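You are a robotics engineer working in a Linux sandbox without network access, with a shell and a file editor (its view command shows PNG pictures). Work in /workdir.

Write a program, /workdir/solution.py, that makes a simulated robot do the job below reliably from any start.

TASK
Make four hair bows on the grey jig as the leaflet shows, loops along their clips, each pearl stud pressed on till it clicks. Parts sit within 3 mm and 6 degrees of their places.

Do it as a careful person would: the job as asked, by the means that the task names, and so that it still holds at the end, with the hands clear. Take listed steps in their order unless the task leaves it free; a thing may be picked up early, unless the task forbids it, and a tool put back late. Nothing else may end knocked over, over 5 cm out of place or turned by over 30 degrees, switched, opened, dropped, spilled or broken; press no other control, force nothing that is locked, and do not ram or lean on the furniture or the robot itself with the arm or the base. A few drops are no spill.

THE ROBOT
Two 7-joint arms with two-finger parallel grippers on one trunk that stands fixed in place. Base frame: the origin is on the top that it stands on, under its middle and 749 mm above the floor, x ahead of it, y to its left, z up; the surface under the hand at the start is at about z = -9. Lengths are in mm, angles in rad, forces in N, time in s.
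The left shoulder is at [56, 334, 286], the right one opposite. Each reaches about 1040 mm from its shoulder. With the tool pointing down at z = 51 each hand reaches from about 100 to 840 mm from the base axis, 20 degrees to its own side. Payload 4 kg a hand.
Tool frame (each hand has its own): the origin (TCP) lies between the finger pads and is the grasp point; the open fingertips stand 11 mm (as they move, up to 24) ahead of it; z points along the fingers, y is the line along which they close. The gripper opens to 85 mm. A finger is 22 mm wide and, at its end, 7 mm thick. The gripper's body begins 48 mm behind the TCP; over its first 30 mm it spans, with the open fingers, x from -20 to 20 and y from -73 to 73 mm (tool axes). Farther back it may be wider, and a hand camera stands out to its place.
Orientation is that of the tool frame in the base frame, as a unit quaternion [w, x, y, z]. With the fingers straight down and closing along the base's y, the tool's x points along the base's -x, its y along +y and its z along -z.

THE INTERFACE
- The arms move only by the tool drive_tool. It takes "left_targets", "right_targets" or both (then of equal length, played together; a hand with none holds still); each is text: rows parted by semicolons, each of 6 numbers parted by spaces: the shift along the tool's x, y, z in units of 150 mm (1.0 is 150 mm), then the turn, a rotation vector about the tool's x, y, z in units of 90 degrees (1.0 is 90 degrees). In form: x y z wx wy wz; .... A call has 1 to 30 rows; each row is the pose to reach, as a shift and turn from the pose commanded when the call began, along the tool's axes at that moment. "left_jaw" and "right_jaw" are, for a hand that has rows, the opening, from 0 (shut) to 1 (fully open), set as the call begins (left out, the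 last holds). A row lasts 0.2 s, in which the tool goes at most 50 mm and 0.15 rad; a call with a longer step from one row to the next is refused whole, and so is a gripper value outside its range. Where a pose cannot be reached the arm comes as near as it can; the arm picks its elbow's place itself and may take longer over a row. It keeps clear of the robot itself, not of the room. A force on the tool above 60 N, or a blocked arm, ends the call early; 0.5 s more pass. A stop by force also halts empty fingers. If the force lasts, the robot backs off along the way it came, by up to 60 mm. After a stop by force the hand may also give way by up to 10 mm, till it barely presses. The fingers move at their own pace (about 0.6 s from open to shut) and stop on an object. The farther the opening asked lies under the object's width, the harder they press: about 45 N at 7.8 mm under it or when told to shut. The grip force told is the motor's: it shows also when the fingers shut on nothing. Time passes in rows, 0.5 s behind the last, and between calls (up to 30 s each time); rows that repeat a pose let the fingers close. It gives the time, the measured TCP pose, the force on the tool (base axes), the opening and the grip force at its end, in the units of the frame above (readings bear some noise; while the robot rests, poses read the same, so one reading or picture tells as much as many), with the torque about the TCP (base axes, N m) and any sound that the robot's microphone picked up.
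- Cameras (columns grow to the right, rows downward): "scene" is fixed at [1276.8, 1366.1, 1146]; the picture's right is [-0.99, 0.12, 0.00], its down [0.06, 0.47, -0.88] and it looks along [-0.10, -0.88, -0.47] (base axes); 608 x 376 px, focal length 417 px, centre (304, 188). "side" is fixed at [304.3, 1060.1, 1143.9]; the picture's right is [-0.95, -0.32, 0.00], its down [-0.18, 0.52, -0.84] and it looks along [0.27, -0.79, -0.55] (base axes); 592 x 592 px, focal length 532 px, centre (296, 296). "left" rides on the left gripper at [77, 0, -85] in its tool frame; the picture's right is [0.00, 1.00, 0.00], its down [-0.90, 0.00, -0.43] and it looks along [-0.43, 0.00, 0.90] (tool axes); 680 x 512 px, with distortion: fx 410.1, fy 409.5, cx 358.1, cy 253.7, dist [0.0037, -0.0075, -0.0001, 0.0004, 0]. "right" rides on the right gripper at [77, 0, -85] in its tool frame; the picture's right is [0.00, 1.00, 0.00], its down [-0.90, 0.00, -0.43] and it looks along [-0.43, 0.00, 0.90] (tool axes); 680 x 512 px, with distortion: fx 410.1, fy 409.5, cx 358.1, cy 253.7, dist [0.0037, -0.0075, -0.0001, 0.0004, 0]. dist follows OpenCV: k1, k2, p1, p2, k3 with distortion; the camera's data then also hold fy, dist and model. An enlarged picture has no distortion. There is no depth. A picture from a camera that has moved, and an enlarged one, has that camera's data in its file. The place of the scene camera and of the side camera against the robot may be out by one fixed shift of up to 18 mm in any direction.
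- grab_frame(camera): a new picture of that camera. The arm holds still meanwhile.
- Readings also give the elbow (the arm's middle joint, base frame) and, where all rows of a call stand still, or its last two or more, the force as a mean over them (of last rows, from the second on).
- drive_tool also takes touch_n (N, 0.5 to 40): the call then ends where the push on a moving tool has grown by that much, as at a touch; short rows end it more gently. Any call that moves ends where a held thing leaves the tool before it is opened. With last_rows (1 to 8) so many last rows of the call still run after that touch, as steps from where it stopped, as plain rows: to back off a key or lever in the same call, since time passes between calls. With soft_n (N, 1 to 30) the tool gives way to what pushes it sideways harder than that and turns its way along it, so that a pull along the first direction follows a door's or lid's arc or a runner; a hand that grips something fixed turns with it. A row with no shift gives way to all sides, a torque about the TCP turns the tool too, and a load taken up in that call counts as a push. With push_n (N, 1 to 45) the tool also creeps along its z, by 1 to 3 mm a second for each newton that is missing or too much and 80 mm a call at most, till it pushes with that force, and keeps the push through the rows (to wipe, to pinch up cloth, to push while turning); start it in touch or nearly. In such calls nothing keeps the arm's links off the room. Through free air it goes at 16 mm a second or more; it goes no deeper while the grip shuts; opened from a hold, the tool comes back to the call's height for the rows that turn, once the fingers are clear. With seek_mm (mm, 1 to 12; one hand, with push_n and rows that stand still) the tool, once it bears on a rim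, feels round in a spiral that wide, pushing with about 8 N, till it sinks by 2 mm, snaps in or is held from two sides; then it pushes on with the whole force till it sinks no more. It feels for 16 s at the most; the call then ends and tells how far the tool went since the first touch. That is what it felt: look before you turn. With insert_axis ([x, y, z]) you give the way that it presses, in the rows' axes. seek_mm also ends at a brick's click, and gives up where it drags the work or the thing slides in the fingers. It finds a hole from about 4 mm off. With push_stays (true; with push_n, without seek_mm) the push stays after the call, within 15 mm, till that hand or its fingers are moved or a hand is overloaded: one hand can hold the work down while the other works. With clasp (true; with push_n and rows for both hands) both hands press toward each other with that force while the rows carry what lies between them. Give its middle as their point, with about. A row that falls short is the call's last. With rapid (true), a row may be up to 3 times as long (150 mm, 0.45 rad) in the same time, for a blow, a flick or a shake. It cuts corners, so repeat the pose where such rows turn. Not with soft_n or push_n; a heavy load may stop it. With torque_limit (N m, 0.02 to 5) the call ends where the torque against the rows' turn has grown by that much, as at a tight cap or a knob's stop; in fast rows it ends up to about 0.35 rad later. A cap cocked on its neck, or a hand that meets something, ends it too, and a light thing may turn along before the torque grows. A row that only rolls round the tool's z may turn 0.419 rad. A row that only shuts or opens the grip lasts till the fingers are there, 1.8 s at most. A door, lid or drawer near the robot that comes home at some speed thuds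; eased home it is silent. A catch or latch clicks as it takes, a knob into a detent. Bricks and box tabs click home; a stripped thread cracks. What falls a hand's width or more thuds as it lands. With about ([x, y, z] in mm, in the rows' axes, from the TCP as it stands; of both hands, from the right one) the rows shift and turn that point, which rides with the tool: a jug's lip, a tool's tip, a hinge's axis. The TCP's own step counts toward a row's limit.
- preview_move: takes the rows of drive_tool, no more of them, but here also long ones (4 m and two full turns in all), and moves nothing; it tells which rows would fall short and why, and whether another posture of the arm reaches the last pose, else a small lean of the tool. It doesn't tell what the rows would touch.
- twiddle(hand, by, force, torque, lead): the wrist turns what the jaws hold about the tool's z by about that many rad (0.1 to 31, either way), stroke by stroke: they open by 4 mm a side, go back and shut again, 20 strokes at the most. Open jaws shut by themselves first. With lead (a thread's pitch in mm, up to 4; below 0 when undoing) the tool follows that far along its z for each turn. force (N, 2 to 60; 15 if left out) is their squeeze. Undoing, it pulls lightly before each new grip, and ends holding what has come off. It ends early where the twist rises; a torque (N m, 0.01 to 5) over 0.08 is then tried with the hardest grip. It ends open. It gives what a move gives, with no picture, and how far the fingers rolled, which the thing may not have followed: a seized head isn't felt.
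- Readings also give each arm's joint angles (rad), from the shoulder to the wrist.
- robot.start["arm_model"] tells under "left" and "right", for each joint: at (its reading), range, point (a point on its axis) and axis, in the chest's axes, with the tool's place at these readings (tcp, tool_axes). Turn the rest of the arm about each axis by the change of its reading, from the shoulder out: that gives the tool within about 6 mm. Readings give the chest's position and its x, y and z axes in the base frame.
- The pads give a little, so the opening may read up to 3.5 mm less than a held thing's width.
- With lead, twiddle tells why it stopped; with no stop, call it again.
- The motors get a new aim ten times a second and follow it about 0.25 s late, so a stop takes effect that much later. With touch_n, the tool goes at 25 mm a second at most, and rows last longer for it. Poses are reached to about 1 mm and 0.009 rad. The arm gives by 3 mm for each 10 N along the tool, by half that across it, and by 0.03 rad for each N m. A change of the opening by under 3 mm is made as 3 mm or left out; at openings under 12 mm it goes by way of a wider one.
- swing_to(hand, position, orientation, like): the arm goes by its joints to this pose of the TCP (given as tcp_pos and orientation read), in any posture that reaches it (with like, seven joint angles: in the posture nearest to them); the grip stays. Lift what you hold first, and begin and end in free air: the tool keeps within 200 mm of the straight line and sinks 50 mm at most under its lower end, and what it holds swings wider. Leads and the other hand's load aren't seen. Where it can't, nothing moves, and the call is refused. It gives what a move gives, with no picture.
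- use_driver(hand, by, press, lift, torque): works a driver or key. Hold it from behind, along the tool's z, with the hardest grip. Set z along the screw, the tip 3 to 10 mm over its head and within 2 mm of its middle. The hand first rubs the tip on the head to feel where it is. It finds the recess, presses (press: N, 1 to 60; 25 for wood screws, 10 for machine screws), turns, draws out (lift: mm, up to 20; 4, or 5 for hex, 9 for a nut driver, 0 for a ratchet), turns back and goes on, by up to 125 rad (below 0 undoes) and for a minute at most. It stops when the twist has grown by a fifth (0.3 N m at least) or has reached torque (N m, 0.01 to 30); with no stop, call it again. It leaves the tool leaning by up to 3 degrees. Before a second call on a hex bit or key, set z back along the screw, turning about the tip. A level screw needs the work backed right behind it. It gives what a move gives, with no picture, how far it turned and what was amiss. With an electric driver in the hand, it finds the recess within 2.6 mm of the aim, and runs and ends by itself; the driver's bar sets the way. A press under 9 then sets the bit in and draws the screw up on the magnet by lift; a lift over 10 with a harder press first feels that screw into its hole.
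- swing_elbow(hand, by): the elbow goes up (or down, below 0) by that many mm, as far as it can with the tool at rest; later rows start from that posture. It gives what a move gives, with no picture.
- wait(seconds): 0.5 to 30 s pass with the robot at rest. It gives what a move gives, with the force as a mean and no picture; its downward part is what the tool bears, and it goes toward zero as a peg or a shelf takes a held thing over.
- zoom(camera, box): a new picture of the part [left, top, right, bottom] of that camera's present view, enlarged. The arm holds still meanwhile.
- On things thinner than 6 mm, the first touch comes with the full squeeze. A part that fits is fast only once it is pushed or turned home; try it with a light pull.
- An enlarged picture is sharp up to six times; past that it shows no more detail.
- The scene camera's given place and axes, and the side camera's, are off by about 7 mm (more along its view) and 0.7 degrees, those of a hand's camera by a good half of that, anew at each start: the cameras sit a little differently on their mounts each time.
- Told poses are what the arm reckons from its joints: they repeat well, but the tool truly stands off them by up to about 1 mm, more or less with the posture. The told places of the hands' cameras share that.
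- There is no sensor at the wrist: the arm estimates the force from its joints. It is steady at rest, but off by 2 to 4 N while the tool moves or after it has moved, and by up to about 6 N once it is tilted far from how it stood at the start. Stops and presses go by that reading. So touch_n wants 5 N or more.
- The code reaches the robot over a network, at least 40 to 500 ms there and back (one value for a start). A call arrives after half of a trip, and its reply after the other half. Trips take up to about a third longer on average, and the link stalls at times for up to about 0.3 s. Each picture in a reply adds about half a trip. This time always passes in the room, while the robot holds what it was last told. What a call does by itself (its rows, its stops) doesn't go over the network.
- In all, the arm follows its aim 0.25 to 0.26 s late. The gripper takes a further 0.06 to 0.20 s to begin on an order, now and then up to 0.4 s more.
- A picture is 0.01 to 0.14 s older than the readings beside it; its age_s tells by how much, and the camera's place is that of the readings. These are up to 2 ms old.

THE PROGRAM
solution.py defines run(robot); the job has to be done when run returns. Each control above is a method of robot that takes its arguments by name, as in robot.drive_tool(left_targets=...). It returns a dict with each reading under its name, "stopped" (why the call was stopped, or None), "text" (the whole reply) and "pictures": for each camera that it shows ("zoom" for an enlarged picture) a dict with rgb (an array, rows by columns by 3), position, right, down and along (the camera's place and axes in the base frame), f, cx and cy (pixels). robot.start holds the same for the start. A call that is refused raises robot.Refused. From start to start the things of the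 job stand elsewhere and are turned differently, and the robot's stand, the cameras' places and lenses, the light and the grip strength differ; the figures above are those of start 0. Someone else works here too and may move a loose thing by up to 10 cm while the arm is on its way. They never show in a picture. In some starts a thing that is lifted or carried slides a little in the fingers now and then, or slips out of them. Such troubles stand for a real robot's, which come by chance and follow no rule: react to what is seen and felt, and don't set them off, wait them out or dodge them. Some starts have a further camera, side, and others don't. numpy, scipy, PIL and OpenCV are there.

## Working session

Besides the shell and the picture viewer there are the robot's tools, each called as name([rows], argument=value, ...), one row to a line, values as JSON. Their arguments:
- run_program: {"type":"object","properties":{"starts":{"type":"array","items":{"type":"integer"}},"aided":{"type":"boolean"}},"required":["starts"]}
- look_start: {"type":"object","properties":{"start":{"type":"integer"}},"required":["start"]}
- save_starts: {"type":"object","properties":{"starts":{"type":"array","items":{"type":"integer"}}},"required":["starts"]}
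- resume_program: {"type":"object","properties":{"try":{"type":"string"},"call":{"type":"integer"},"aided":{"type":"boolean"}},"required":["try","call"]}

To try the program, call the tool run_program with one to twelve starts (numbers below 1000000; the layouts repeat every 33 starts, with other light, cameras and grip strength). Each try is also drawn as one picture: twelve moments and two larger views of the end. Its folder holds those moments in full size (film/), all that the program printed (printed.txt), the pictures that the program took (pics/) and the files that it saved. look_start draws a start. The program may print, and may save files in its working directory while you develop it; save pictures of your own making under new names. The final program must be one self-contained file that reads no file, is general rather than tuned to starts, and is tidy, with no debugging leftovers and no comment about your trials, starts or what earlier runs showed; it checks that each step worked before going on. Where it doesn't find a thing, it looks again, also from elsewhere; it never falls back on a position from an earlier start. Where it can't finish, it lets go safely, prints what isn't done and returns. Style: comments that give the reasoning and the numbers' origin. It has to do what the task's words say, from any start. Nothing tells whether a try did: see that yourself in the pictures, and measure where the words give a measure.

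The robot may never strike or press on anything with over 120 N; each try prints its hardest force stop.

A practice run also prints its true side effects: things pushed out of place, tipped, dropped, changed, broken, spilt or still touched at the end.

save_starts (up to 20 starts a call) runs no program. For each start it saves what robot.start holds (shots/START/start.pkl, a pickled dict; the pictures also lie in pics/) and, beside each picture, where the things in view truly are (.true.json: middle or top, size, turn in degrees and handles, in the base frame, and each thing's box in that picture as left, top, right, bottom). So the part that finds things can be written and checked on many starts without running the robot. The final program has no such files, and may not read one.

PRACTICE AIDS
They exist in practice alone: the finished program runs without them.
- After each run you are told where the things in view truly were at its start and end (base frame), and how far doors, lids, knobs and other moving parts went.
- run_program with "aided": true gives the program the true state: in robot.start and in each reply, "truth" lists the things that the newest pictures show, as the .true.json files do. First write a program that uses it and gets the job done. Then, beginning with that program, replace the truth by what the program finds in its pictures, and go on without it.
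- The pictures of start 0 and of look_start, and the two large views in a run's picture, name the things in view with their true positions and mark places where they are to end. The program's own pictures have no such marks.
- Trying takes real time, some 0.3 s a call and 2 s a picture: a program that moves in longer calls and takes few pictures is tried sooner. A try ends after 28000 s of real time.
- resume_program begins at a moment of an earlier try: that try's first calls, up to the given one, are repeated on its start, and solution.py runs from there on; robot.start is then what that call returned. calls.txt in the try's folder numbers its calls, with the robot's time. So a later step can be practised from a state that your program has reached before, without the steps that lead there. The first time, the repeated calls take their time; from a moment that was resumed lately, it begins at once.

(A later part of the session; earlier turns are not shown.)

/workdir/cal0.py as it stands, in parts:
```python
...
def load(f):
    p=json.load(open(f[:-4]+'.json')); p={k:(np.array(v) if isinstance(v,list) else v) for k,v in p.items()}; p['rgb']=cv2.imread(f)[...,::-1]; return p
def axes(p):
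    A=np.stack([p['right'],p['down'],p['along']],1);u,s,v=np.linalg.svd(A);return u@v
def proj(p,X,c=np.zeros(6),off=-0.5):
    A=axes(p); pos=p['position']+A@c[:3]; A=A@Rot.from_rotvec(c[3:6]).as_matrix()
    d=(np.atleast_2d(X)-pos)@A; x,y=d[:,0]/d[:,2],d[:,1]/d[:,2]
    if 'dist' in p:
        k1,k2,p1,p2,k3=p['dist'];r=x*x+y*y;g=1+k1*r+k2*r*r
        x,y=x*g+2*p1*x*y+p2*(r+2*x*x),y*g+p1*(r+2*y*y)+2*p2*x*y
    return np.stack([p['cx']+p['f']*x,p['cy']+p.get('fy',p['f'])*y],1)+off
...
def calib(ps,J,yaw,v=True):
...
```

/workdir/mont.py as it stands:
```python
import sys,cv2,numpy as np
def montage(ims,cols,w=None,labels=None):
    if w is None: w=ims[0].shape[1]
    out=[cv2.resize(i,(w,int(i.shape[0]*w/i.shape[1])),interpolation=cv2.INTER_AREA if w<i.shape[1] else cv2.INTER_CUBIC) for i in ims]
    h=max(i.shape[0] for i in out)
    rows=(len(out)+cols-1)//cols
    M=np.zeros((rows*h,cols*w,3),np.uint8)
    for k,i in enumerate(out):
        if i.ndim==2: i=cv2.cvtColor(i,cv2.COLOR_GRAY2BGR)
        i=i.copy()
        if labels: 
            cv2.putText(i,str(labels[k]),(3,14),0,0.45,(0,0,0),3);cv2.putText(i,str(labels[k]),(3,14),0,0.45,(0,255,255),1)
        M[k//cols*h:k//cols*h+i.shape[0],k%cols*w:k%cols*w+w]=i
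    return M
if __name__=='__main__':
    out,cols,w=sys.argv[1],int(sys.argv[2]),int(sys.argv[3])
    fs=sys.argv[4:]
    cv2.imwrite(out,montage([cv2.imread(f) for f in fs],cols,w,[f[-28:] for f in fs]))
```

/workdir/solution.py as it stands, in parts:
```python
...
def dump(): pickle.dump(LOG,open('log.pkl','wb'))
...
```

```bash
cd /workdir && d=$(ls -d runs/* | tail -1); head -14 $d/log.txt | cut -c1-500; tail -n +15 $d/log.txt | sed -e 's/ T \[[^]]*\]//' -e 's/None.*//' -e 's/right t [0-9.]*//' -e 's/open.*q//'; python3 mont.py tmp/m.png 2 680 $d/pics/000_right.png $d/pics/*zoom.png
```

```text
left t 2.1 cmd [423.2 341.4 303.1] got [423.3, 341.3, 303.3] dR [0. 0. 0.] F [-0.3, 0.9, -0.5] T [-0.12, 0.13, -0.08] open 85.1 0.2 q [2.107, -0.278, 1.932, 1.74, 0.271, 1.309, 2.909] None ['left hand out of reach, approached as far as the arm can: row 1'] []
[127.9, 417.0, 692.0] 1.343904972076416
right t 3.1 cmd [367.9 -75.4 328.1] got [367.9, -75.4, 328.1] dR [ 0.002 -0.    -0.   ] F [0.1, 0.0, 0.0] T [-0.01, 0.01, 0.01] open 85.1 0.1 q [0.457, 0.234, -0.297, 1.536, 0.068, 1.382, 2.382] None ['right hand out of reach, approached as far as the arm can: row 1'] []
[147.9, -293.0, 696.1] 0.6399304866790771
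left t 4.5 cmd [423.2 341.4 303.1] got [423.3, 341.4, 303.2] dR [0. 0. 0.] F [-0.2, 0.3, -0.5] T [-0.1, 0.2, -0.07] open 85.1 0.1 q [2.227, -0.216, 2.136, 1.737, 0.19, 1.292, 3.007] None ['left hand out of reach, approached as far as the arm can: row 1'] []
[0, 0, 680, 512] 407.7 358.7 254.1 (513, 680, 3) 0.8418478965759277
[100, 0, 580, 330] 580.2 366.0 382.5 (513, 680, 3) 0.6612606048583984
[300, 200, 360, 245] 4645.6 658.7 610.5 (513, 680, 3) 0.7190744876861572
right t 8.4 cmd [480. -50. 100.] got [480.3, -49.7, 100.2] dR [-0.001 -0.002 -0.   ] F [-1.5, -0.6, 0.3] T [-0.04, -0.03, -0.07] open 85.1 0.0 q [0.578, 0.682, -0.014, 1.59, 0.016, 0.869, 1.494] None ["right joints allow a turn about the tool's z of: [5.411, -2.443]"] []
1.8139946460723877
every row is in reach
{'stopped': None, 'text': 'every row is in reach', 'every row is in reach': '', 'truth': [{'name': 'bow jig', 'centre': [469.0, -62.0, 3.0], 'size': [240.0, 160.0, 21.0], 'yaw': 135.0, 'tilt': 0, 'foot_top_z': [-7.0, 14.0]}, {'name': 'bow clip', 'centre': [683.0, -336.0, 21.0], 'size': [50.0, 14.0, 41.0], 'yaw': 126.0, 'tilt': 0, 'foot_top_z': [1.0, 42.0]}, {'name': 'large ribbon loop', 'centre': [716.0, -175.0, 6.0], 'size': [82.0, 36.0, 11.0], 'yaw': 120.0, 'tilt': 0, 'foot_top_z': [1.0, 12.0]
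right t 9.8 cmd [480. -50. 100.] got [480.2, -49.7, 100.5] dR [-0.001 -0.002 -0.   ] F [-1.4, -0.6, 0.2] T [-0.05, -0.03, -0.07] open 85.1 0.0 q [0.578, 0.682, -0.016, 1.59, 0.016, 0.869, 1.496] None ["right joints allow a turn about the tool's z of: [5.411, -2.443]"] []
right t 10.7 cmd [480. -50. 100.] got [480.1, -49.7, 100.5] dR [-0.001 -0.002 -0.   ] F [-1.4, -0.6, 0.2] T [-0.04, -0.03, -0.06] open 85.1 0.0 q [0.578, 0.682, -0.016, 1.59, 0.016, 0.869, 1.496] None ["right joints allow a turn about the tool's z of: [5.411, -2.443]"] []
 cmd [480. -50. 100.] got [480.2, -49.7, 100.5] dR [-0.001 -0.002 -0.   ] F [-1.4, -0.6, 0.2]  [0.578, 0.682, -0.014, 1.59, 0.016, 0.869, 1.496] 
 cmd [480. -50. 100.] got [480.1, -49.7, 100.5] dR [-0.001 -0.002 -0.   ] F [-1.4, -0.6, 0.2]  [0.578, 0.682, -0.016, 1.59, 0.016, 0.869, 1.496] 
 cmd [480.2 -50.  100. ] got [480.1, -49.7, 100.5] dR [-0.001 -0.002 -0.   ] F [-1.5, -0.5, 0.1]  [0.578, 0.682, -0.016, 1.59, 0.016, 0.869, 1.496] 
 cmd [480.4 -50.  100. ] got [480.2, -49.7, 100.5] dR [-0.001 -0.002 -0.   ] F [-1.4, -0.6, 0.2]  [0.578, 0.682, -0.014, 1.59, 0.016, 0.869, 1.496] 
 cmd [480.6 -50.  100. ] got [481.3, -49.8, 100.3] dR [-0.001 -0.002 -0.   ] F [0.4, 0.0, -0.7]  [0.576, 0.682, -0.016, 1.588, 0.016, 0.871, 1.497] 
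 cmd [480.8 -50.  100. ] got [481.2, -49.8, 100.2] dR [-0.001 -0.002 -0.   ] F [0.4, 0.0, -0.7]  [0.576, 0.682, -0.016, 1.588, 0.016, 0.871, 1.497] 
 cmd [481. -50. 100.] got [481.3, -49.8, 100.3] dR [-0.001 -0.002 -0.   ] F [0.4, 0.0, -0.7]  [0.576, 0.682, -0.016, 1.588, 0.016, 0.871, 1.497] 
 cmd [481.2 -50.  100. ] got [481.2, -49.8, 100.3] dR [-0.001 -0.002 -0.   ] F [0.3, 0.0, -0.7]  [0.576, 0.682, -0.016, 1.588, 0.016, 0.871, 1.497] 
 cmd [481.4 -50.  100. ] got [481.2, -49.8, 100.3] dR [-0.001 -0.002 -0.   ] F [0.3, 0.1, -0.7]  [0.576, 0.682, -0.016, 1.588, 0.016, 0.871, 1.497] 
 cmd [481.6 -50.  100. ] got [482.1, -50.2, 100.2] dR [-0.001 -0.002 -0.   ] F [-0.7, -2.2, 0.2]  [0.574, 0.684, -0.016, 1.585, 0.016, 0.873, 1.497] 
 cmd [481.8 -50.  100. ] got [482.0, -50.2, 100.2] dR [-0.001 -0.002 -0.   ] F [-0.6, -2.2, 0.3]  [0.576, 0.684, -0.016, 1.585, 0.016, 0.873, 1.497] 
 cmd [482. -50. 100.] got [482.0, -50.2, 100.2] dR [-0.001 -0.002 -0.   ] F [-0.7, -2.2, 0.3]  [0.576, 0.684, -0.016, 1.585, 0.016, 0.873, 1.497] 
 cmd [482.  -50.3 100. ] got [482.0, -50.2, 100.2] dR [-0.001 -0.002 -0.   ] F [-0.7, -2.2, 0.3]  [0.576, 0.684, -0.016, 1.585, 0.016, 0.873, 1.497] 
 cmd [482.  -50.6 100. ] got [482.0, -50.2, 100.2] dR [-0.001 -0.002 -0.   ] F [-0.7, -2.2, 0.3]  [0.576, 0.684, -0.016, 1.585, 0.016, 0.873, 1.497] 
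 cmd [482.  -50.9 100. ] got [482.0, -50.2, 100.2] dR [-0.001 -0.002 -0.   ] F [-0.7, -2.2, 0.2]  [0.576, 0.684, -0.016, 1.585, 0.016, 0.873, 1.497] 
 cmd [482.  -51.2 100. ] got [482.9, -51.1, 100.1] dR [-0.001 -0.002 -0.   ] F [1.6, -0.6, 1.1]  [0.572, 0.684, -0.016, 1.585, 0.016, 0.873, 1.501] 
 cmd [482.  -51.5 100. ] got [482.9, -51.1, 100.1] dR [-0.001 -0.002 -0.   ] F [1.6, -0.6, 1.1]  [0.572, 0.684, -0.016, 1.585, 0.016, 0.873, 1.501] 
 cmd [482.  -51.8 100. ] got [482.9, -51.1, 100.1] dR [-0.001 -0.002 -0.   ] F [1.6, -0.6, 1.1]  [0.572, 0.684, -0.016, 1.585, 0.016, 0.873, 1.501] 
 cmd [482.  -51.8  98. ] got [482.7, -51.2, 97.6] dR [-0.001 -0.002 -0.   ] F [0.7, -0.9, 1.6]  [0.572, 0.688, -0.016, 1.587, 0.016, 0.867, 1.501] 
 cmd [482.  -51.8  96. ] got [482.7, -51.2, 96.0] dR [-0.001 -0.002 -0.   ] F [1.6, -2.3, -0.1]  [0.572, 0.691, -0.016, 1.59, 0.016, 0.862, 1.499] 
 cmd [482.  -51.8  94. ] got [482.6, -51.4, 93.7] dR [-0.001 -0.002 -0.   ] F [0.6, -2.1, -0.5]  [0.572, 0.695, -0.016, 1.592, 0.017, 0.857, 1.499] 
 cmd [482.  -51.8  92. ] got [482.7, -51.1, 91.7] dR [-0.001 -0.002 -0.   ] F [0.9, -1.9, -0.5]  [0.572, 0.696, -0.016, 1.593, 0.017, 0.852, 1.499] 
 cmd [482.  -51.8  90. ] got [482.6, -51.2, 90.0] dR [-0.001 -0.002 -0.   ] F [0.6, -1.7, -0.9]  [0.571, 0.7, -0.017, 1.595, 0.017, 0.846, 1.499] 
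 cmd [482.  -51.8  88. ] got [482.8, -51.3, 87.7] dR [-0.001 -0.002 -0.   ] F [1.2, -1.8, -0.6]  [0.571, 0.703, -0.017, 1.597, 0.017, 0.841, 1.499] 
 cmd [482.  -51.8  78. ] got [482.8, -51.3, 77.7] dR [-0.001 -0.002 -0.   ] F [-1.0, -0.8, -0.6]  [0.571, 0.721, -0.017, 1.604, 0.019, 0.819, 1.497] 
 cmd [482.  -51.8  88. ] got [482.5, -51.6, 88.2] dR [-0.001 -0.002 -0.   ] F [0.0, -2.3, -0.8]  [0.569, 0.702, -0.021, 1.599, 0.021, 0.84, 1.497] 
 cmd [482.  -51.8  78. ] got [482.5, -51.5, 78.1] dR [-0.001 -0.002 -0.   ] F [0.4, -2.6, -0.8]  [0.569, 0.719, -0.021, 1.606, 0.023, 0.817, 1.496] 
 cmd [482.  -51.8  88. ] got [482.5, -51.8, 88.1] dR [-0.001 -0.002 -0.   ] F [-0.1, -0.8, 0.0]  [0.567, 0.702, -0.023, 1.599, 0.023, 0.84, 1.494] 
 cmd [482.  -51.8  78. ] got [482.6, -51.3, 77.4] dR [-0.001 -0.002 -0.   ] F [1.4, -2.4, -0.1]  [0.567, 0.721, -0.024, 1.606, 0.024, 0.817, 1.492] 
 cmd [482.  -51.8  88. ] got [482.4, -51.9, 88.6] dR [-0.001 -0.002 -0.   ] F [0.3, -0.1, -0.1]  [0.565, 0.702, -0.026, 1.599, 0.026, 0.841, 1.492] 
 cmd [482.  -51.8  78. ] got [482.5, -51.2, 78.0] dR [-0.001 -0.002 -0.   ] F [-0.5, -1.2, -0.2]  [0.565, 0.719, -0.028, 1.606, 0.028, 0.817, 1.491] 
 cmd [482.  -51.8  88. ] got [482.9, -51.9, 88.0] dR [-0.001 -0.002 -0.   ] F [-0.2, -2.3, -1.4]  [0.562, 0.703, -0.03, 1.597, 0.028, 0.841, 1.491] 
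```

View /workdir/tmp/m.png

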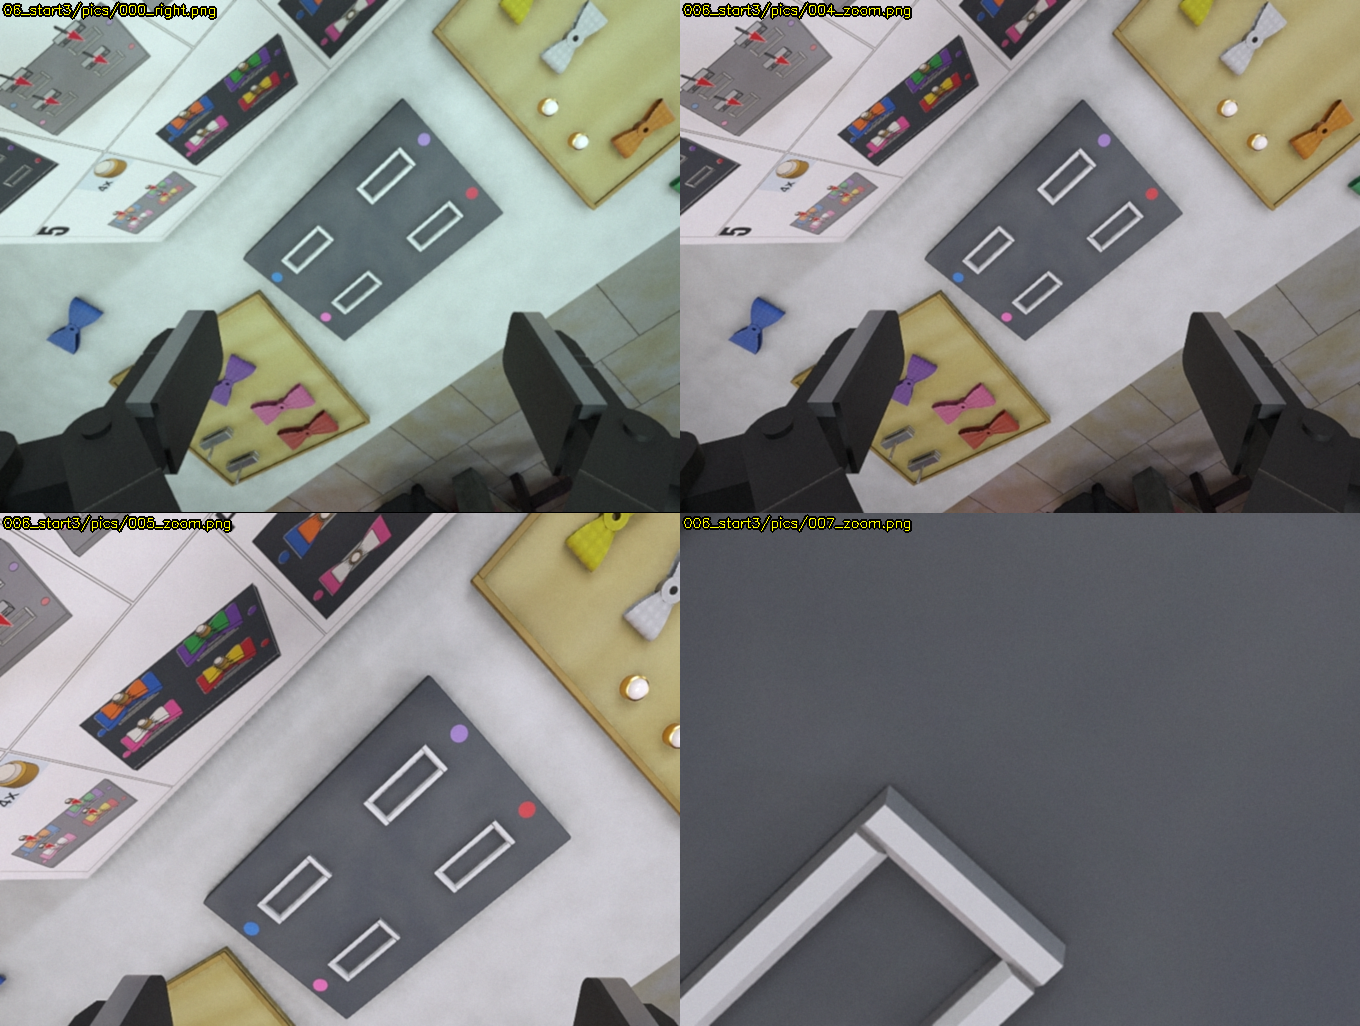

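```bash
mkdir -p /workdir/src && cd /workdir && cat > src/a_geom.py <<'E'
"""Makes four hair bows on the jig, in the order of the leaflet.

Every thing on the bench has a small solid model. Its edges are fitted to
enlarged pictures of the hand cameras, which are first calibrated on the jig.
Each part is measured where it lies, again in the fingers, and once more on the
jig. Lengths are in mm, angles in rad, and a pose is a 4 x 4 matrix.
"""
import itertools
from dataclasses import dataclass
from functools import cached_property

import cv2
import numpy as np
from scipy.spatial import ConvexHull, cKDTree
from scipy.spatial.transform import Rotation

# ----------------------------------------------------------------------------
# Geometry
# ----------------------------------------------------------------------------

DEG = np.pi / 180
UP = np.array([0.0, 0.0, 1.0])


class Trouble(Exception):
    """A step did not work. The text says what was seen or felt."""


def frame(shift=(0, 0, 0), turn=(0, 0, 0)):
    """The pose with this origin and this rotation vector."""
    pose = np.eye(4)
    pose[:3, :3] = cv2.Rodrigues(np.array(turn, float))[0]
    pose[:3, 3] = shift
    return pose


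def inverse(pose):
    return np.linalg.inv(pose)


def apply(pose, points):
    return np.asarray(points, float) @ pose[:3, :3].T + pose[:3, 3]


def origin(pose):
    return pose[:3, 3]


def turn_of(pose):
    return Rotation.from_matrix(pose[:3, :3]).as_rotvec()


def moved(pose, shift=(0, 0, 0), turn=(0, 0, 0)):
    """The pose shifted, and turned about its own origin, in the base's axes."""
    result = frame(turn=turn) @ pose
    result[:3, 3] = origin(pose) + shift
    return result


def difference(goal, pose):
    """The shift and the turn (six numbers) with which moved() takes pose to goal."""
    return np.r_[origin(goal) - origin(pose), turn_of(goal[:3, :3] @ pose[:3, :3].T)]


def length(vectors):
    return np.linalg.norm(vectors, axis=-1)


def unit(vectors):
    return vectors / np.maximum(length(vectors), 1e-9)[..., None]


def wrap(angle, period=2 * np.pi):
    return (angle + period / 2) % period - period / 2


def bearing(vector):
    return np.arctan2(vector[1], vector[0])


def towards(angle):
    return np.array([np.cos(angle), np.sin(angle), 0.0])


def turn_between(a, b):
    """The shortest turn that takes the direction a to the direction b."""
    axis = np.cross(a, b)
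    return unit(axis) * np.arctan2(length(axis), a @ b)


def tilt_of(pose):
    return np.arccos(np.clip(pose[2, 2], -1, 1))


def tool_pose(place, heading, lean=(0, 0, 0)):
    """The fingers point down and the camera looks along heading; then the tool leans."""
    down = frame(turn=heading * UP) @ np.diag([-1.0, 1.0, -1.0, 1.0])
    return moved(down, place, lean)


def heading_and_lean(tool):
    lean = turn_between(-UP, tool[:3, 2])
    return bearing(-moved(tool, turn=-lean)[:3, 0]), lean


def corners(low, high):
    return np.array(list(itertools.product(*zip(low, high))), float)


E
cat > collect.py <<'E'
import pickle,sys,re
class Arm:
    def __init__(s,robot,side):
        s.robot,s.side=robot,side
        s.model={k:np.array(v,float) for k,v in robot.start['arm_model'][side].items()}
        s.chest=frame(robot.start['chest position'])
        s.read(robot.start); s.aim=s.pose
        p=robot.start['pictures'][side]; c=frame(p['position']); c[:3,:3]=np.c_[p['right'],p['down'],p['along']]
        s.mount=inverse(s.pose)@c; s.f=p['f']; s.c=np.array([p['cx'],p['cy']])
        s.shoulder=apply(s.chest,s.model['point'][1])
    def read(s,o):
        s.pose=frame(o[s.side+'_tcp_pos'],Rotation.from_quat(np.roll(o[s.side+'_orientation'],-1)).as_rotvec()); s.q=np.array(o[s.side+'_joint angles'])
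    def fk(s,q):
        T=s.chest;P=[];A=[];m=s.model
        for p,a,d in zip(m['point'],m['axis'],q-m['at']):
            P.append(apply(T,p));A.append(T[:3,:3]@a);S=frame(turn=a*d);S[:3,3]=p-S[:3,:3]@p;T=T@S
        E=frame(m['tcp']);E[:3,:3]=m['tool_axes'].T
        return T@E,np.array(P),np.array(A)
    def canon(s,goal):
        q=np.array([bearing(origin(goal)-s.shoulder)*s.model['axis'][0][2],.6,0,1.5,0,1.0,0])
        for i in range(60):
            T,P,A=s.fk(q);J=np.r_[np.cross(A,origin(T)-P).T/1000,A.T];J[:,2]=0
            e=difference(goal,T)/[1e3,1e3,1e3,1,1,1];d=J.T@np.linalg.solve(J@J.T+1e-4*np.eye(6),e);q=q+d/max(1,abs(d).max()/.3)
        return wrap(q)
    def swing(s,goal):
        q=s.canon(goal)
        o=s.robot.swing_to(hand=s.side,position=origin(goal).tolist(),orientation=np.roll(Rotation.from_matrix(goal[:3,:3]).as_quat(),1).tolist(),like=q.tolist())
        s.read(o);s.aim=goal;print('swing',o['time'],q.round(2),s.q,o['stopped'])
    def go(s,goal,jaw=None,hold=1):
        h0,l0=heading_and_lean(s.aim);h1,l1=heading_and_lean(goal)
        a0,a1=[bearing(origin(x)-s.shoulder) for x in (s.aim,goal)]
        h0=a0+(h0-a0)%(2*np.pi);h1=a1+(h1-a1)%(2*np.pi)
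        n=int(np.ceil(max(1,length(origin(goal)-origin(s.aim))/45,np.hypot(h1-h0,length(l1-l0))/.125)))
        ps=[tool_pose(origin(s.aim)*(1-f)+origin(goal)*f,h0+(h1-h0)*f,l0+(l1-l0)*f) for f in np.arange(1,n+1)/n]+[goal]*hold
        while ps:
            a,ps=ps[:30],ps[30:]
            rows=';'.join(' '.join('%.5f'%v for v in np.r_[origin(r)/150,turn_of(r)/(np.pi/2)]) for r in [inverse(s.aim)@p for p in a])
            k={s.side+'_targets':rows}
            if jaw is not None:k[s.side+'_jaw']=jaw/85
            o=s.robot.drive_tool(**k);s.read(o);s.aim=a[-1]
            if length(origin(s.aim)-origin(s.pose))>5: s.aim=s.pose
        print(s.side,o['time'],origin(goal).round(),difference(goal,s.pose).round(2),s.q,[l for l in o['text'].split('\n') if 'reach' in l])
    def look(s,X,heading,pitch,dist):
        T=tool_pose((0,0,0),heading*DEG)@frame(turn=(0,pitch*DEG,0))
        return moved(T,np.array(X)-apply(T@s.mount,unit(np.array([0,-.2,1]))*dist))
    def zoom(s,tag,X=None,r=0,box=None):
        if box is None:
            d=apply(inverse(s.pose@s.mount),X);c=s.c+s.f*d[:2]/d[2];k=r*s.f/d[2]
            box=np.clip(np.r_[c-k,c+k],0,[680,512,680,512]).astype(int).tolist()
        try:o=s.robot.zoom(camera=s.side,box=box)
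        except s.robot.Refused as e: print(e);return
        LOG.append((tag,s.side,{k:v for k,v in o.items() if k!='text'}));return o
LOG=[]
def run(robot):
    out=sys.stdout; sys.stdout=open('log.txt','w')
    try: main(robot)
    finally:
        pickle.dump(LOG,open('log.pkl','wb'));sys.stdout.close();sys.stdout=out
def calibrate(A,J):
    a=bearing(J-A.shoulder)/DEG+180
    for h,pitch,dist in [(80,15,320),(80,-12,260),(0,-18,270),(0,28,270),(-80,-12,260),(-80,15,320)][::1 if A.side=='right' else -1]:
        A.go(A.look(J,a+h,pitch,dist),hold=2)
        A.zoom('cal',J,125)
E
cat > c1.py <<'E'
def main(robot):
    LOG.append(('start',None,robot.start))
    L=Arm(robot,'left');R=Arm(robot,'right')
    tr=robot.start['truth']
    J=np.array([t for t in tr if t['name']=='bow jig'][0]['centre'])+[0,0,6]
    L.swing(tool_pose((480,420,320),-120*DEG))
    R.go(tool_pose((*origin(R.pose)[:2],330),0))
    for A in (R,L):
        calibrate(A,J)
        if A is R:
            A.go(A.look([330,-200,110],-137,-45,330),hold=2);A.zoom('leaf',box=[0,0,680,512])
            A.go(A.look([330,-200,110],-137,-20,380),hold=2);A.zoom('leaf',box=[0,0,680,512])
        names=['bow clip','large ribbon loop','nest','rim'] if A is R else ['small ribbon loop','pearl stud']
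        for n in names:
            if n=='nest': t=dict(centre=apply(frame(J,UP*tr[0]['yaw']*DEG),[58,-38,2]),yaw=tr[0]['yaw'],size=[56])
            elif n=='rim': t=dict(centre=[640,-100,3],yaw=137,size=[160])
            else: t=min([t for t in tr if t['name']==n],key=lambda t:abs(length(np.array(t['centre'])-A.shoulder)-(700 if A is R else 500)))
            X=np.array(t['centre']);a=bearing(X-A.shoulder)/DEG+180
            A.go(tool_pose(X+[0,0,150],a*DEG))
            h0=a+wrap(t['yaw']-a,90)
            for h,pitch in [(h0,-5),(h0,14),(h0-90,14),(h0-90,-25),(h0+90,-25)]:
                A.go(A.look(X,h,pitch,215),hold=2);A.zoom(n,X,t['size'][0]*.5+6);LOG[-1][2]['thing']=t
            A.go(tool_pose(X+[0,0,150],a*DEG))
        if A is R:R.go(tool_pose((600,-330,320),-120*DEG))
    L.go(tool_pose((520,150,200),-160*DEG))
    R.go(tool_pose((500,-200,230),90*DEG)@frame(turn=(0,-65*DEG,0)))
    for h,w in ((-90,85),(-90,56),(-90,30),(-90,14),(-180,14)):
        L.go(tool_pose((500,180,120),h*DEG),jaw=w,hold=4);R.zoom('hand',[500,180,210],135)
        L.zoom('fing',box=[0,0,680,512])
    for P in ((450,100,250),(400,250,250)):
        L.go(tool_pose(P,bearing(np.array([60,0,0])-P))@frame(turn=(0,-70*DEG,0)),jaw=85,hold=3);L.zoom('mast',box=[0,0,680,512])
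E
cat src/a_geom.py collect.py c1.py > solution.py
```

```text
(no output)
```

run_program(starts=[1], aided=true)

```text
start 1: the program ran to its end; ended at 222 s after 124 calls; force stops 0; side effects: none; picture: runs/007_start1/film.png
truly, at the start (base frame, mm): bow jig middle [441.0, -44.0, 5.0], turned 136.0 degrees; bow clip middle [619.0, -266.0, 23.0], turned 33.0 degrees; large ribbon loop middle [680.0, -162.0, 8.0], turned 131.0 degrees; small ribbon loop middle [231.0, 216.0, 7.0], turned -41.0 degrees; bow clip middle [705.0, -270.0, 23.0], turned 46.0 degrees; large ribbon loop middle [722.0, -122.0, 8.0], turned 133.0 degrees; small ribbon loop middle [229.0, 82.0, 7.0], turned 138.0 degrees; bow clip middle [769.0, -164.0, 23.0], turned 48.0 degrees; large ribbon loop middle [595.0, -419.0, 0.0], turned -141.0 degrees; small ribbon loop middle [349.0, 207.0, 7.0], turned 135.0 degrees; bow clip middle [803.0, -206.0, 23.0], turned 131.0 degrees; large ribbon loop middle [639.0, -203.0, 8.0], turned 137.0 degrees; small ribbon loop middle [340.0, 316.0, -1.0], turned 162.0 degrees; pearl stud middle [350.0, 157.0, 10.0], turned 150.0 degrees; pearl stud middle [312.0, 176.0, 10.0], turned 71.0 degrees; pearl stud middle [239.0, 268.0, 10.0], turned 64.0 degrees
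truly, at the end (base frame, mm): bow jig middle [441.0, -44.0, 5.0], turned 136.0 degrees; bow clip middle [619.0, -266.0, 23.0], turned 33.0 degrees; large ribbon loop middle [680.0, -162.0, 8.0], turned 131.0 degrees; small ribbon loop middle [231.0, 216.0, 7.0], turned -41.0 degrees; bow clip middle [705.0, -270.0, 23.0], turned 46.0 degrees; large ribbon loop middle [722.0, -122.0, 8.0], turned 133.0 degrees; small ribbon loop middle [229.0, 82.0, 7.0], turned 138.0 degrees; bow clip middle [769.0, -164.0, 23.0], turned 48.0 degrees; large ribbon loop middle [595.0, -419.0, 0.0], turned -141.0 degrees; small ribbon loop middle [349.0, 207.0, 7.0], turned 135.0 degrees; bow clip middle [803.0, -206.0, 23.0], turned 131.0 degrees; large ribbon loop middle [639.0, -203.0, 8.0], turned 137.0 degrees; small ribbon loop middle [340.0, 316.0, -1.0], turned 162.0 degrees; pearl stud middle [350.0, 157.0, 10.0], turned 150.0 degrees; pearl stud middle [312.0, 176.0, 10.0], turned 71.0 degrees; pearl stud middle [239.0, 268.0, 10.0], turned 64.0 degrees
```

```bash
cd /workdir && d=$(ls -d runs/* | tail -1); echo $d; grep -n -e reach -e swing $d/log.txt | cut -c1-280; wc -l $d/log.txt
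```

```text
runs/007_start1
1:swing 5.2 [-0.21  0.29  0.    1.47  0.    1.38 -0.83] [-0.209  0.293  0.005  1.466 -0.002  1.384 -0.831] None
9:right 27.7 [453. -84. 273.] [ 10.81 -17.06   7.94   0.05   0.32   0.22] [ 0.702  0.874  0.094  0.81   0.065  2.047 -0.175] ['right hand out of reach, approached as far as the arm can: row 12 (row 12: joint 6 at its end (1 is at the shoulder); short by 7.0 mm and 0.14 rad)']
15:right 42.9 [ 728. -291.  145.] [ 13.73 -11.21   2.33   0.1    0.1    0.  ] [-0.01   1.337  0.272  0.049 -0.48   1.97  -0.81 ] ['right hand out of reach, approached as far as the arm can: row 5 (row 5: joint 4 at its end (1 is at the shoulder); short by 4.0 mm and 0.035 rad)']
67:left 219.1 [450. 100. 250.] [-9.80e+00 -1.61e+01  2.58e+01 -2.00e-02  2.50e-01  2.00e-02] [-0.019  1.169 -0.799  0.812  0.009  2.047 -0.857] ['left hand out of reach, approached as far as the arm can: row 9 (row 9: joint 6 at its end (1 is at the shoulder); short by 16.0 mm an
68 runs/007_start1/log.txt
```

```bash
cd /workdir && python3 - <<'E'
import pickle,cv2,numpy as np
from mont import montage
import cal0
L=pickle.load(open('runs/007_start1/log.pkl','rb'))
print([(i,t) for i,(t,h,o) in enumerate(L)])
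C={}
for h in('right','left'):
    C[h]=cal0.calib([o['pictures']['zoom'] for t,s,o in L if t=='cal' and s==h],np.array([441,-44,10]),136)
pickle.dump(C,open('tmp/c1.pkl','wb'))
ims=[o['pictures']['zoom']['rgb'][...,::-1] for t,h,o in L if t in('hand','mast','leaf')]
cv2.imwrite('tmp/m.png',montage(ims,3,560))
E
```

```text
[(0, 'start'), (1, 'cal'), (2, 'cal'), (3, 'cal'), (4, 'cal'), (5, 'cal'), (6, 'cal'), (7, 'leaf'), (8, 'leaf'), (9, 'bow clip'), (10, 'bow clip'), (11, 'bow clip'), (12, 'bow clip'), (13, 'bow clip'), (14, 'large ribbon loop'), (15, 'large ribbon loop'), (16, 'large ribbon loop'), (17, 'large ribbon loop'), (18, 'large ribbon loop'), (19, 'nest'), (20, 'nest'), (21, 'nest'), (22, 'nest'), (23, 'nest'), (24, 'rim'), (25, 'rim'), (26, 'rim'), (27, 'rim'), (28, 'rim'), (29, 'cal'), (30, 'cal'), (31, 'cal'), (32, 'cal'), (33, 'cal'), (34, 'cal'), (35, 'small ribbon loop'), (36, 'small ribbon loop'), (37, 'small ribbon loop'), (38, 'small ribbon loop'), (39, 'small ribbon loop'), (40, 'pearl stud'), (41, 'pearl stud'), (42, 'pearl stud'), (43, 'pearl stud'), (44, 'pearl stud'), (45, 'hand'), (46, 'fing'), (47, 'hand'), (48, 'fing'), (49, 'hand'), (50, 'fing'), (51, 'hand'), (52, 'fing'), (53, 'hand'), (54, 'fing'), (55, 'mast'), (56, 'mast')]
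18 cal [1.206 2.692 0.624] [0.342 0.253 0.116] plain px off [0. 0.] mad 0.0893229914353956 dia 11.859851393175603
[440.719 -42.171  10.246] [10.042 10.828 10.205  9.908] [219.393  76.523 219.338  76.45 ]
    [ 0.05 -0.   -0.01  0.01 -0.08  0.07]
    [0.18 0.07 0.14 0.01]
    [-0.08  0.09 -0.1   0.09  0.05  0.01  0.02 -0.02]
    [-0.02 -0.03 -0.02 -0.03 -0.5   0.13 -0.46 -0.08]
    [-0.05 -0.25 -0.25 -0.5 ]
    [ 0.54 -0.01  0.48 -0.01  0.58  0.  ]
22 cal [ 2.429 -1.915 -4.272] [ 0.488  0.438 -0.128] plain px off [0. 0.] mad 0.06615699917110728 dia 11.818933140664535
[440.889 -42.655  11.199] [11.152 11.825 11.104 10.716] [218.269  76.059 218.126  76.06 ]
    [-0.04 -0.03  0.03  0.08 -0.03  0.05 -0.04  0.03]
    [ 0.02 -0.03 -0.35  0.03  0.2  -0.01  0.17  0.02]
    [ 0.05  0.   -0.14  0.01  0.06 -0.33  0.11 -0.26]
    [-0.2   0.08  0.69 -0.52]
    [-0.04 -0.05 -0.26  0.13  0.   -0.05  0.01 -0.12]
    [ 0.07  0.03  0.02  0.07 -0.03  0.04 -0.04  0.07]
```

View /workdir/tmp/m.png

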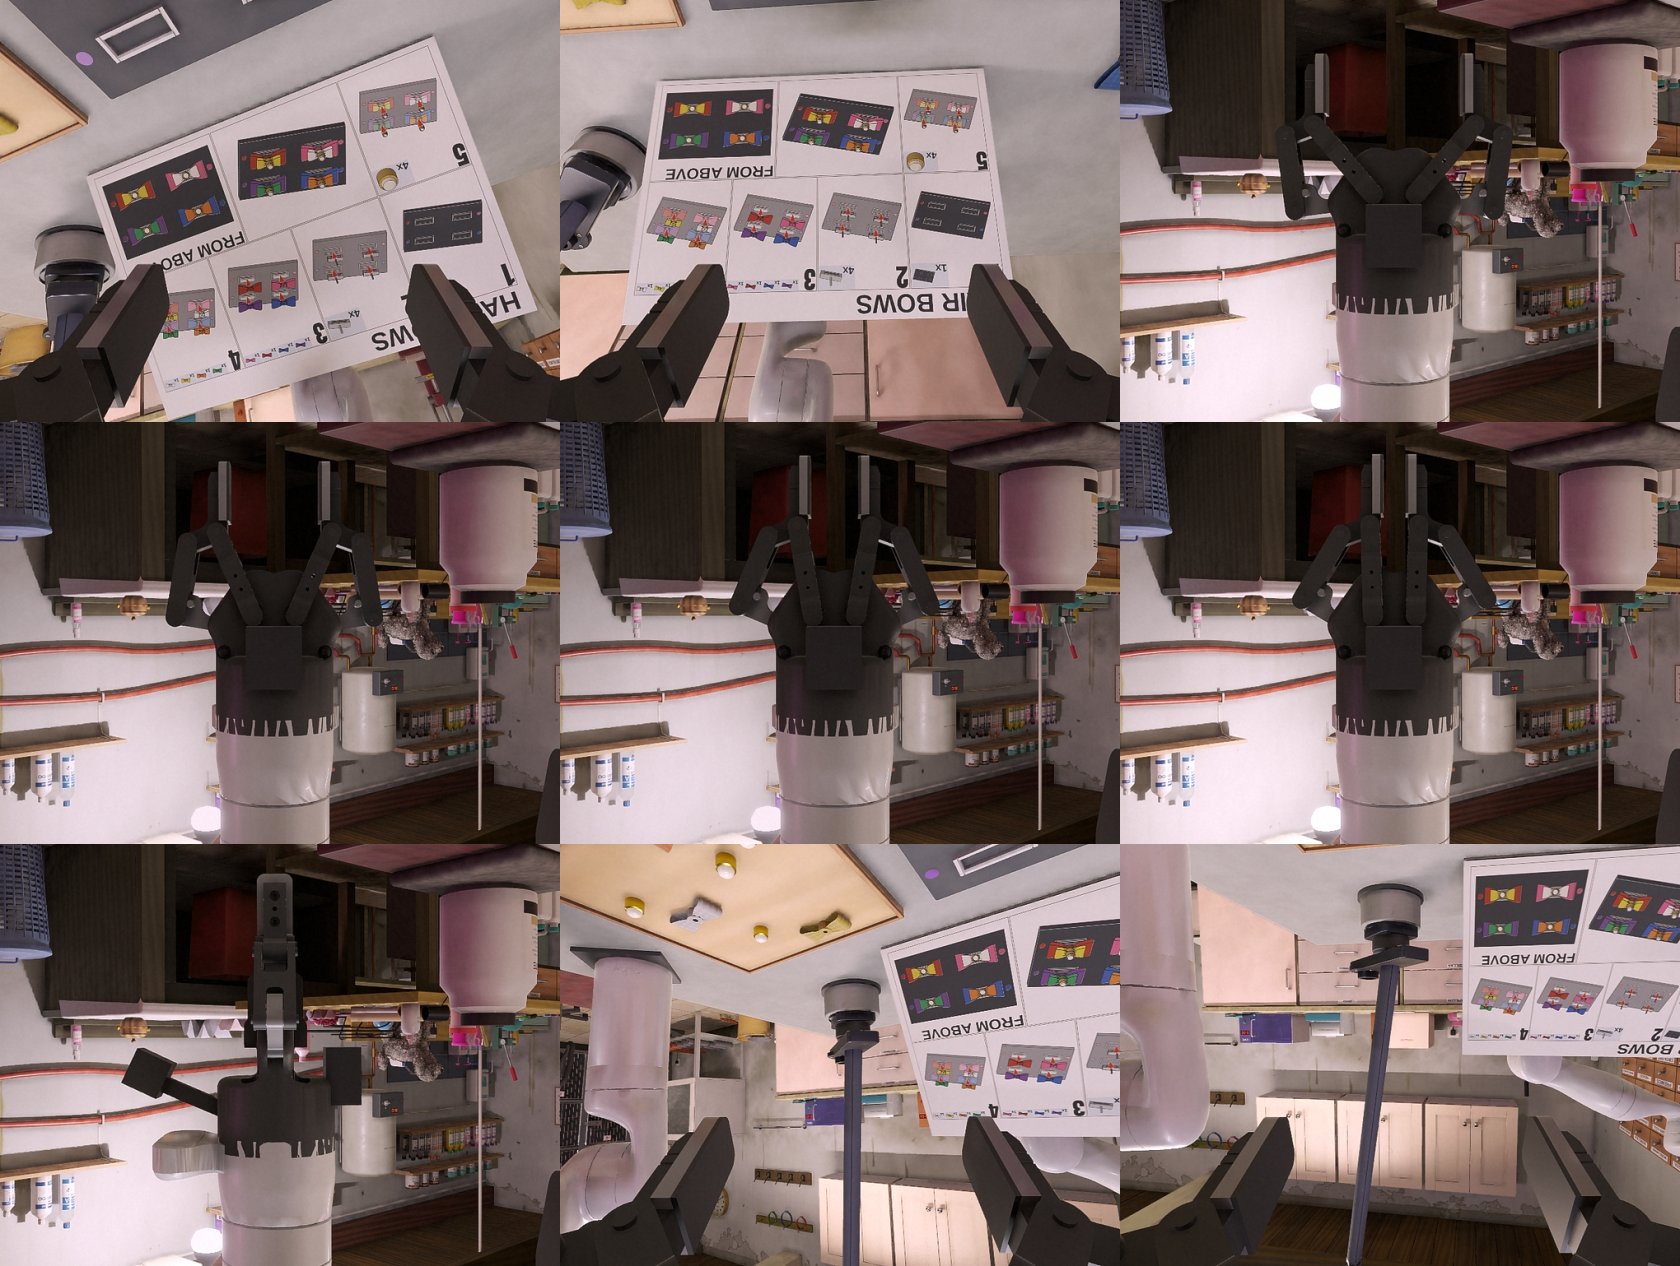

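```bash
cd /workdir && cat > meas.py <<'E'
import pickle,cv2,numpy as np,cal0
from mont import montage
exec(open('src/a_geom.py').read())
L=pickle.load(open('runs/007_start1/log.pkl','rb'));C=pickle.load(open('tmp/c1.pkl','rb'))
def rect(i,O,U,V,ur,vr,s,grid=10,gamma=1):
    t,h,o=L[i];p=o['pictures']['zoom']
    u,v=np.meshgrid(np.arange(ur[0],ur[1],1/s),np.arange(vr[1],vr[0],-1/s))
    X=np.array(O)+u[...,None]*np.array(U)+v[...,None]*np.array(V)
    m=cal0.proj(p,X.reshape(-1,3),C[h][0]).reshape(*u.shape,2).astype(np.float32)
    im=cv2.remap(np.ascontiguousarray(p['rgb'][...,::-1]),m,None,cv2.INTER_CUBIC);im=(255*(im/255.)**gamma).astype(np.uint8);ov=im.copy()
    for a in np.arange(-500,500,grid):
        x=int(round((a-ur[0])*s));y=int(round((vr[1]-a)*s))
        cv2.line(ov,(x,0),(x,9999),(255,255,0));cv2.line(ov,(0,y),(9999,y),(255,255,0))
    im=cv2.addWeighted(im,.75,ov,.25,0)
    for a in np.arange(-500,500,grid*2):
        x=int(round((a-ur[0])*s));y=int(round((vr[1]-a)*s))
        cv2.putText(im,str(a),(x-6,10),0,.35,(0,0,255));cv2.putText(im,str(a),(0,y+3),0,.35,(0,0,255))
    return im
def tool(i,h): o=L[i][2];return frame(o[h+'_tcp_pos'],Rotation.from_quat(np.roll(o[h+'_orientation'],-1)).as_rotvec())
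def ray(i,uv):
    t,h,o=L[i];p=o['pictures']['zoom'];c=C[h][0];A=cal0.axes(p);pos=p['position']+A@c[:3];A=A@frame(turn=c[3:6])[:3,:3]
    return pos,unit(A@np.array([(uv[0]+.5-p['cx'])/p['f'],(uv[1]+.5-p['cy'])/p['f'],1]))
def tri(*obs):
    A=0;b=0
    for i,uv in obs:
        p,d=ray(i,uv);M=np.eye(3)-np.outer(d,d);A=A+M;b=b+M@p
    return np.linalg.solve(A,b)
def atz(i,uv,z): p,d=ray(i,uv);return p+d*(z-p[2])/d[2]
E
python3 - <<'E'
from meas import *
ims=[]
for i,ax in((45,1),(51,1),(53,0)):
    T=tool(i,'left');ims.append(rect(i,origin(T),T[:3,ax],T[:3,2],(-80,110),(-190,40),3,gamma=.45))
cv2.imwrite('tmp/m.png',montage(ims,3))
k=680/560
def px(x,y): return ((x%560)*k,(y%422)*k)
print('leaflet corners',tri((7,px(87,175)),(8,px(656,81))),tri((7,px(433,37)),(8,px(984,69))),tri((7,px(166,420)),(8,px(620,324))))
print('mast',tri((55,px(852,1005)),(56,px(1390,912))),atz(56,px(1390,884),-5.5),atz(55,px(850,979),-5.5))
print('base plate',atz(55,px(570,947),-5.5),atz(55,px(668,948),-5.5),atz(55,px(682,978),-5.5))
for i,uv in((56,px(1352,1262)),(56,px(1370,1100)),(55,px(852,1262)),(55,px(852,1100))):
    p,d=ray(i,uv);print(p-d*p[1]/d[1])
E
```

```text
Traceback (most recent call last):
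  File "<stdin>", line 4, in <module>
  File "/workdir/meas.py", line 19, in tool
    def tool(i,h): o=L[i][2];return frame(o[h+'_tcp_pos'],Rotation.from_quat(np.roll(o[h+'_orientation'],-1)).as_rotvec())
                                          ~^^^^^^^^^^^^^^
KeyError: 'left_tcp_pos'
```

View /workdir/tmp/m.png

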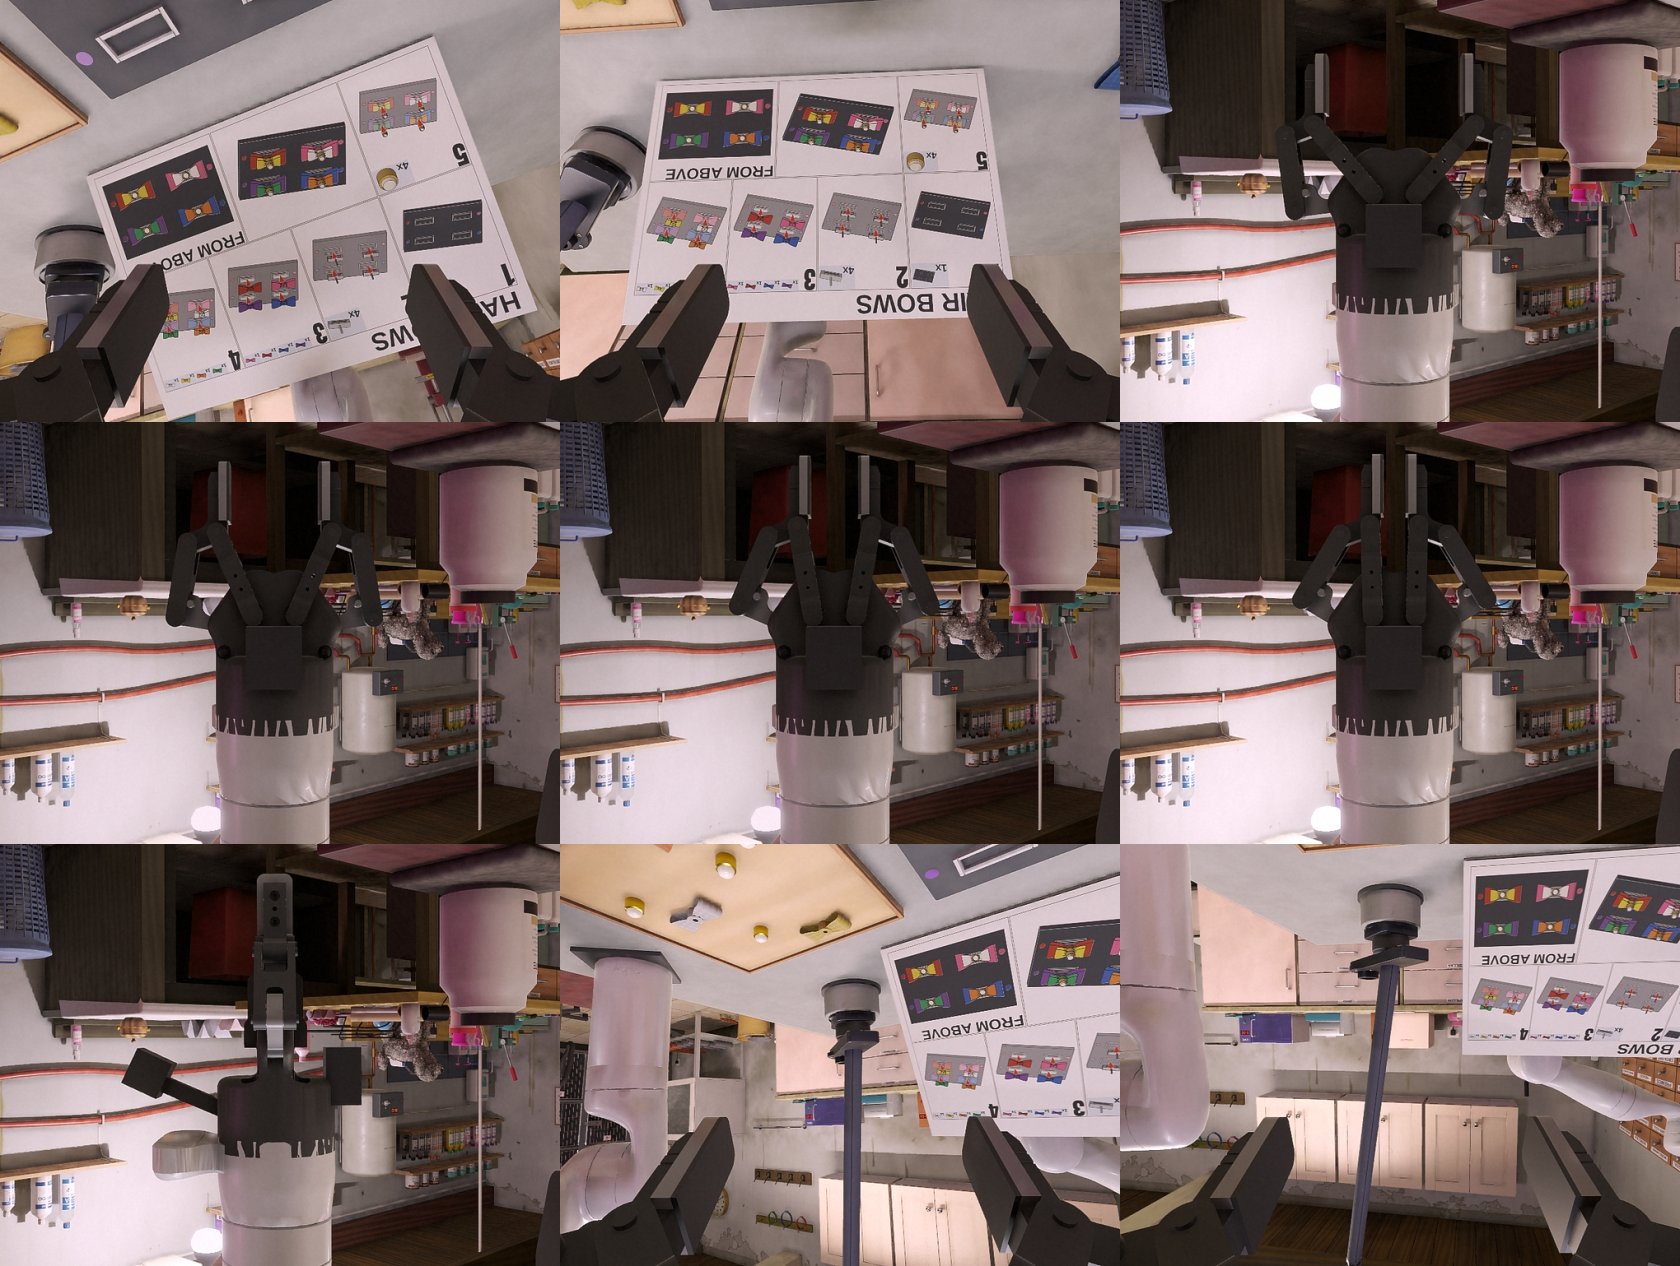

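```bash
cd /workdir && python3 - <<'E'
from meas import *
ims=[]
for i,ax,h in((45,1,-90),(51,1,-90),(53,0,-180)):
    T=tool_pose((500,180,120),h*DEG);ims.append(rect(i,origin(T),T[:3,ax],T[:3,2],(-80,110),(-190,40),2.6,gamma=.45))
cv2.imwrite('tmp/m2.png',montage(ims,3))
k=680/560
def px(x,y): return ((x%560)*k,(y%422)*k)
print('leaflet corners',tri((7,px(87,175)),(8,px(656,81))),tri((7,px(433,37)),(8,px(984,69))),tri((7,px(166,420)),(8,px(620,324))))
print('mast',tri((55,px(852,1005)),(56,px(1390,912))),atz(56,px(1390,884),-5.5),atz(55,px(850,979),-5.5))
print('base plate',atz(55,px(570,947),-5.5),atz(55,px(668,948),-5.5),atz(55,px(682,978),-5.5))
for i,uv in((56,px(1352,1262)),(56,px(1370,1100)),(55,px(852,1262)),(55,px(852,1100))):
    p,d=ray(i,uv);print(p-d*p[1]/d[1])
E
```

```text
leaflet corners [166.502   0.471  -6.128] [ 467.309 -298.744   -1.619] [  62.365 -104.899  258.041]
mast [-5.596 -1.764 19.582] [42.908 28.91  -5.5  ] [50.861 13.446 -5.5  ]
base plate [109.004 387.591  -5.5  ] [124.08  271.866  -5.5  ] [ 20.04  280.007  -5.5  ]
[-164.623    0.     740.168]
[-76.275   0.    353.207]
[-80.845   0.    489.03 ]
[-28.2     0.    195.128]
```

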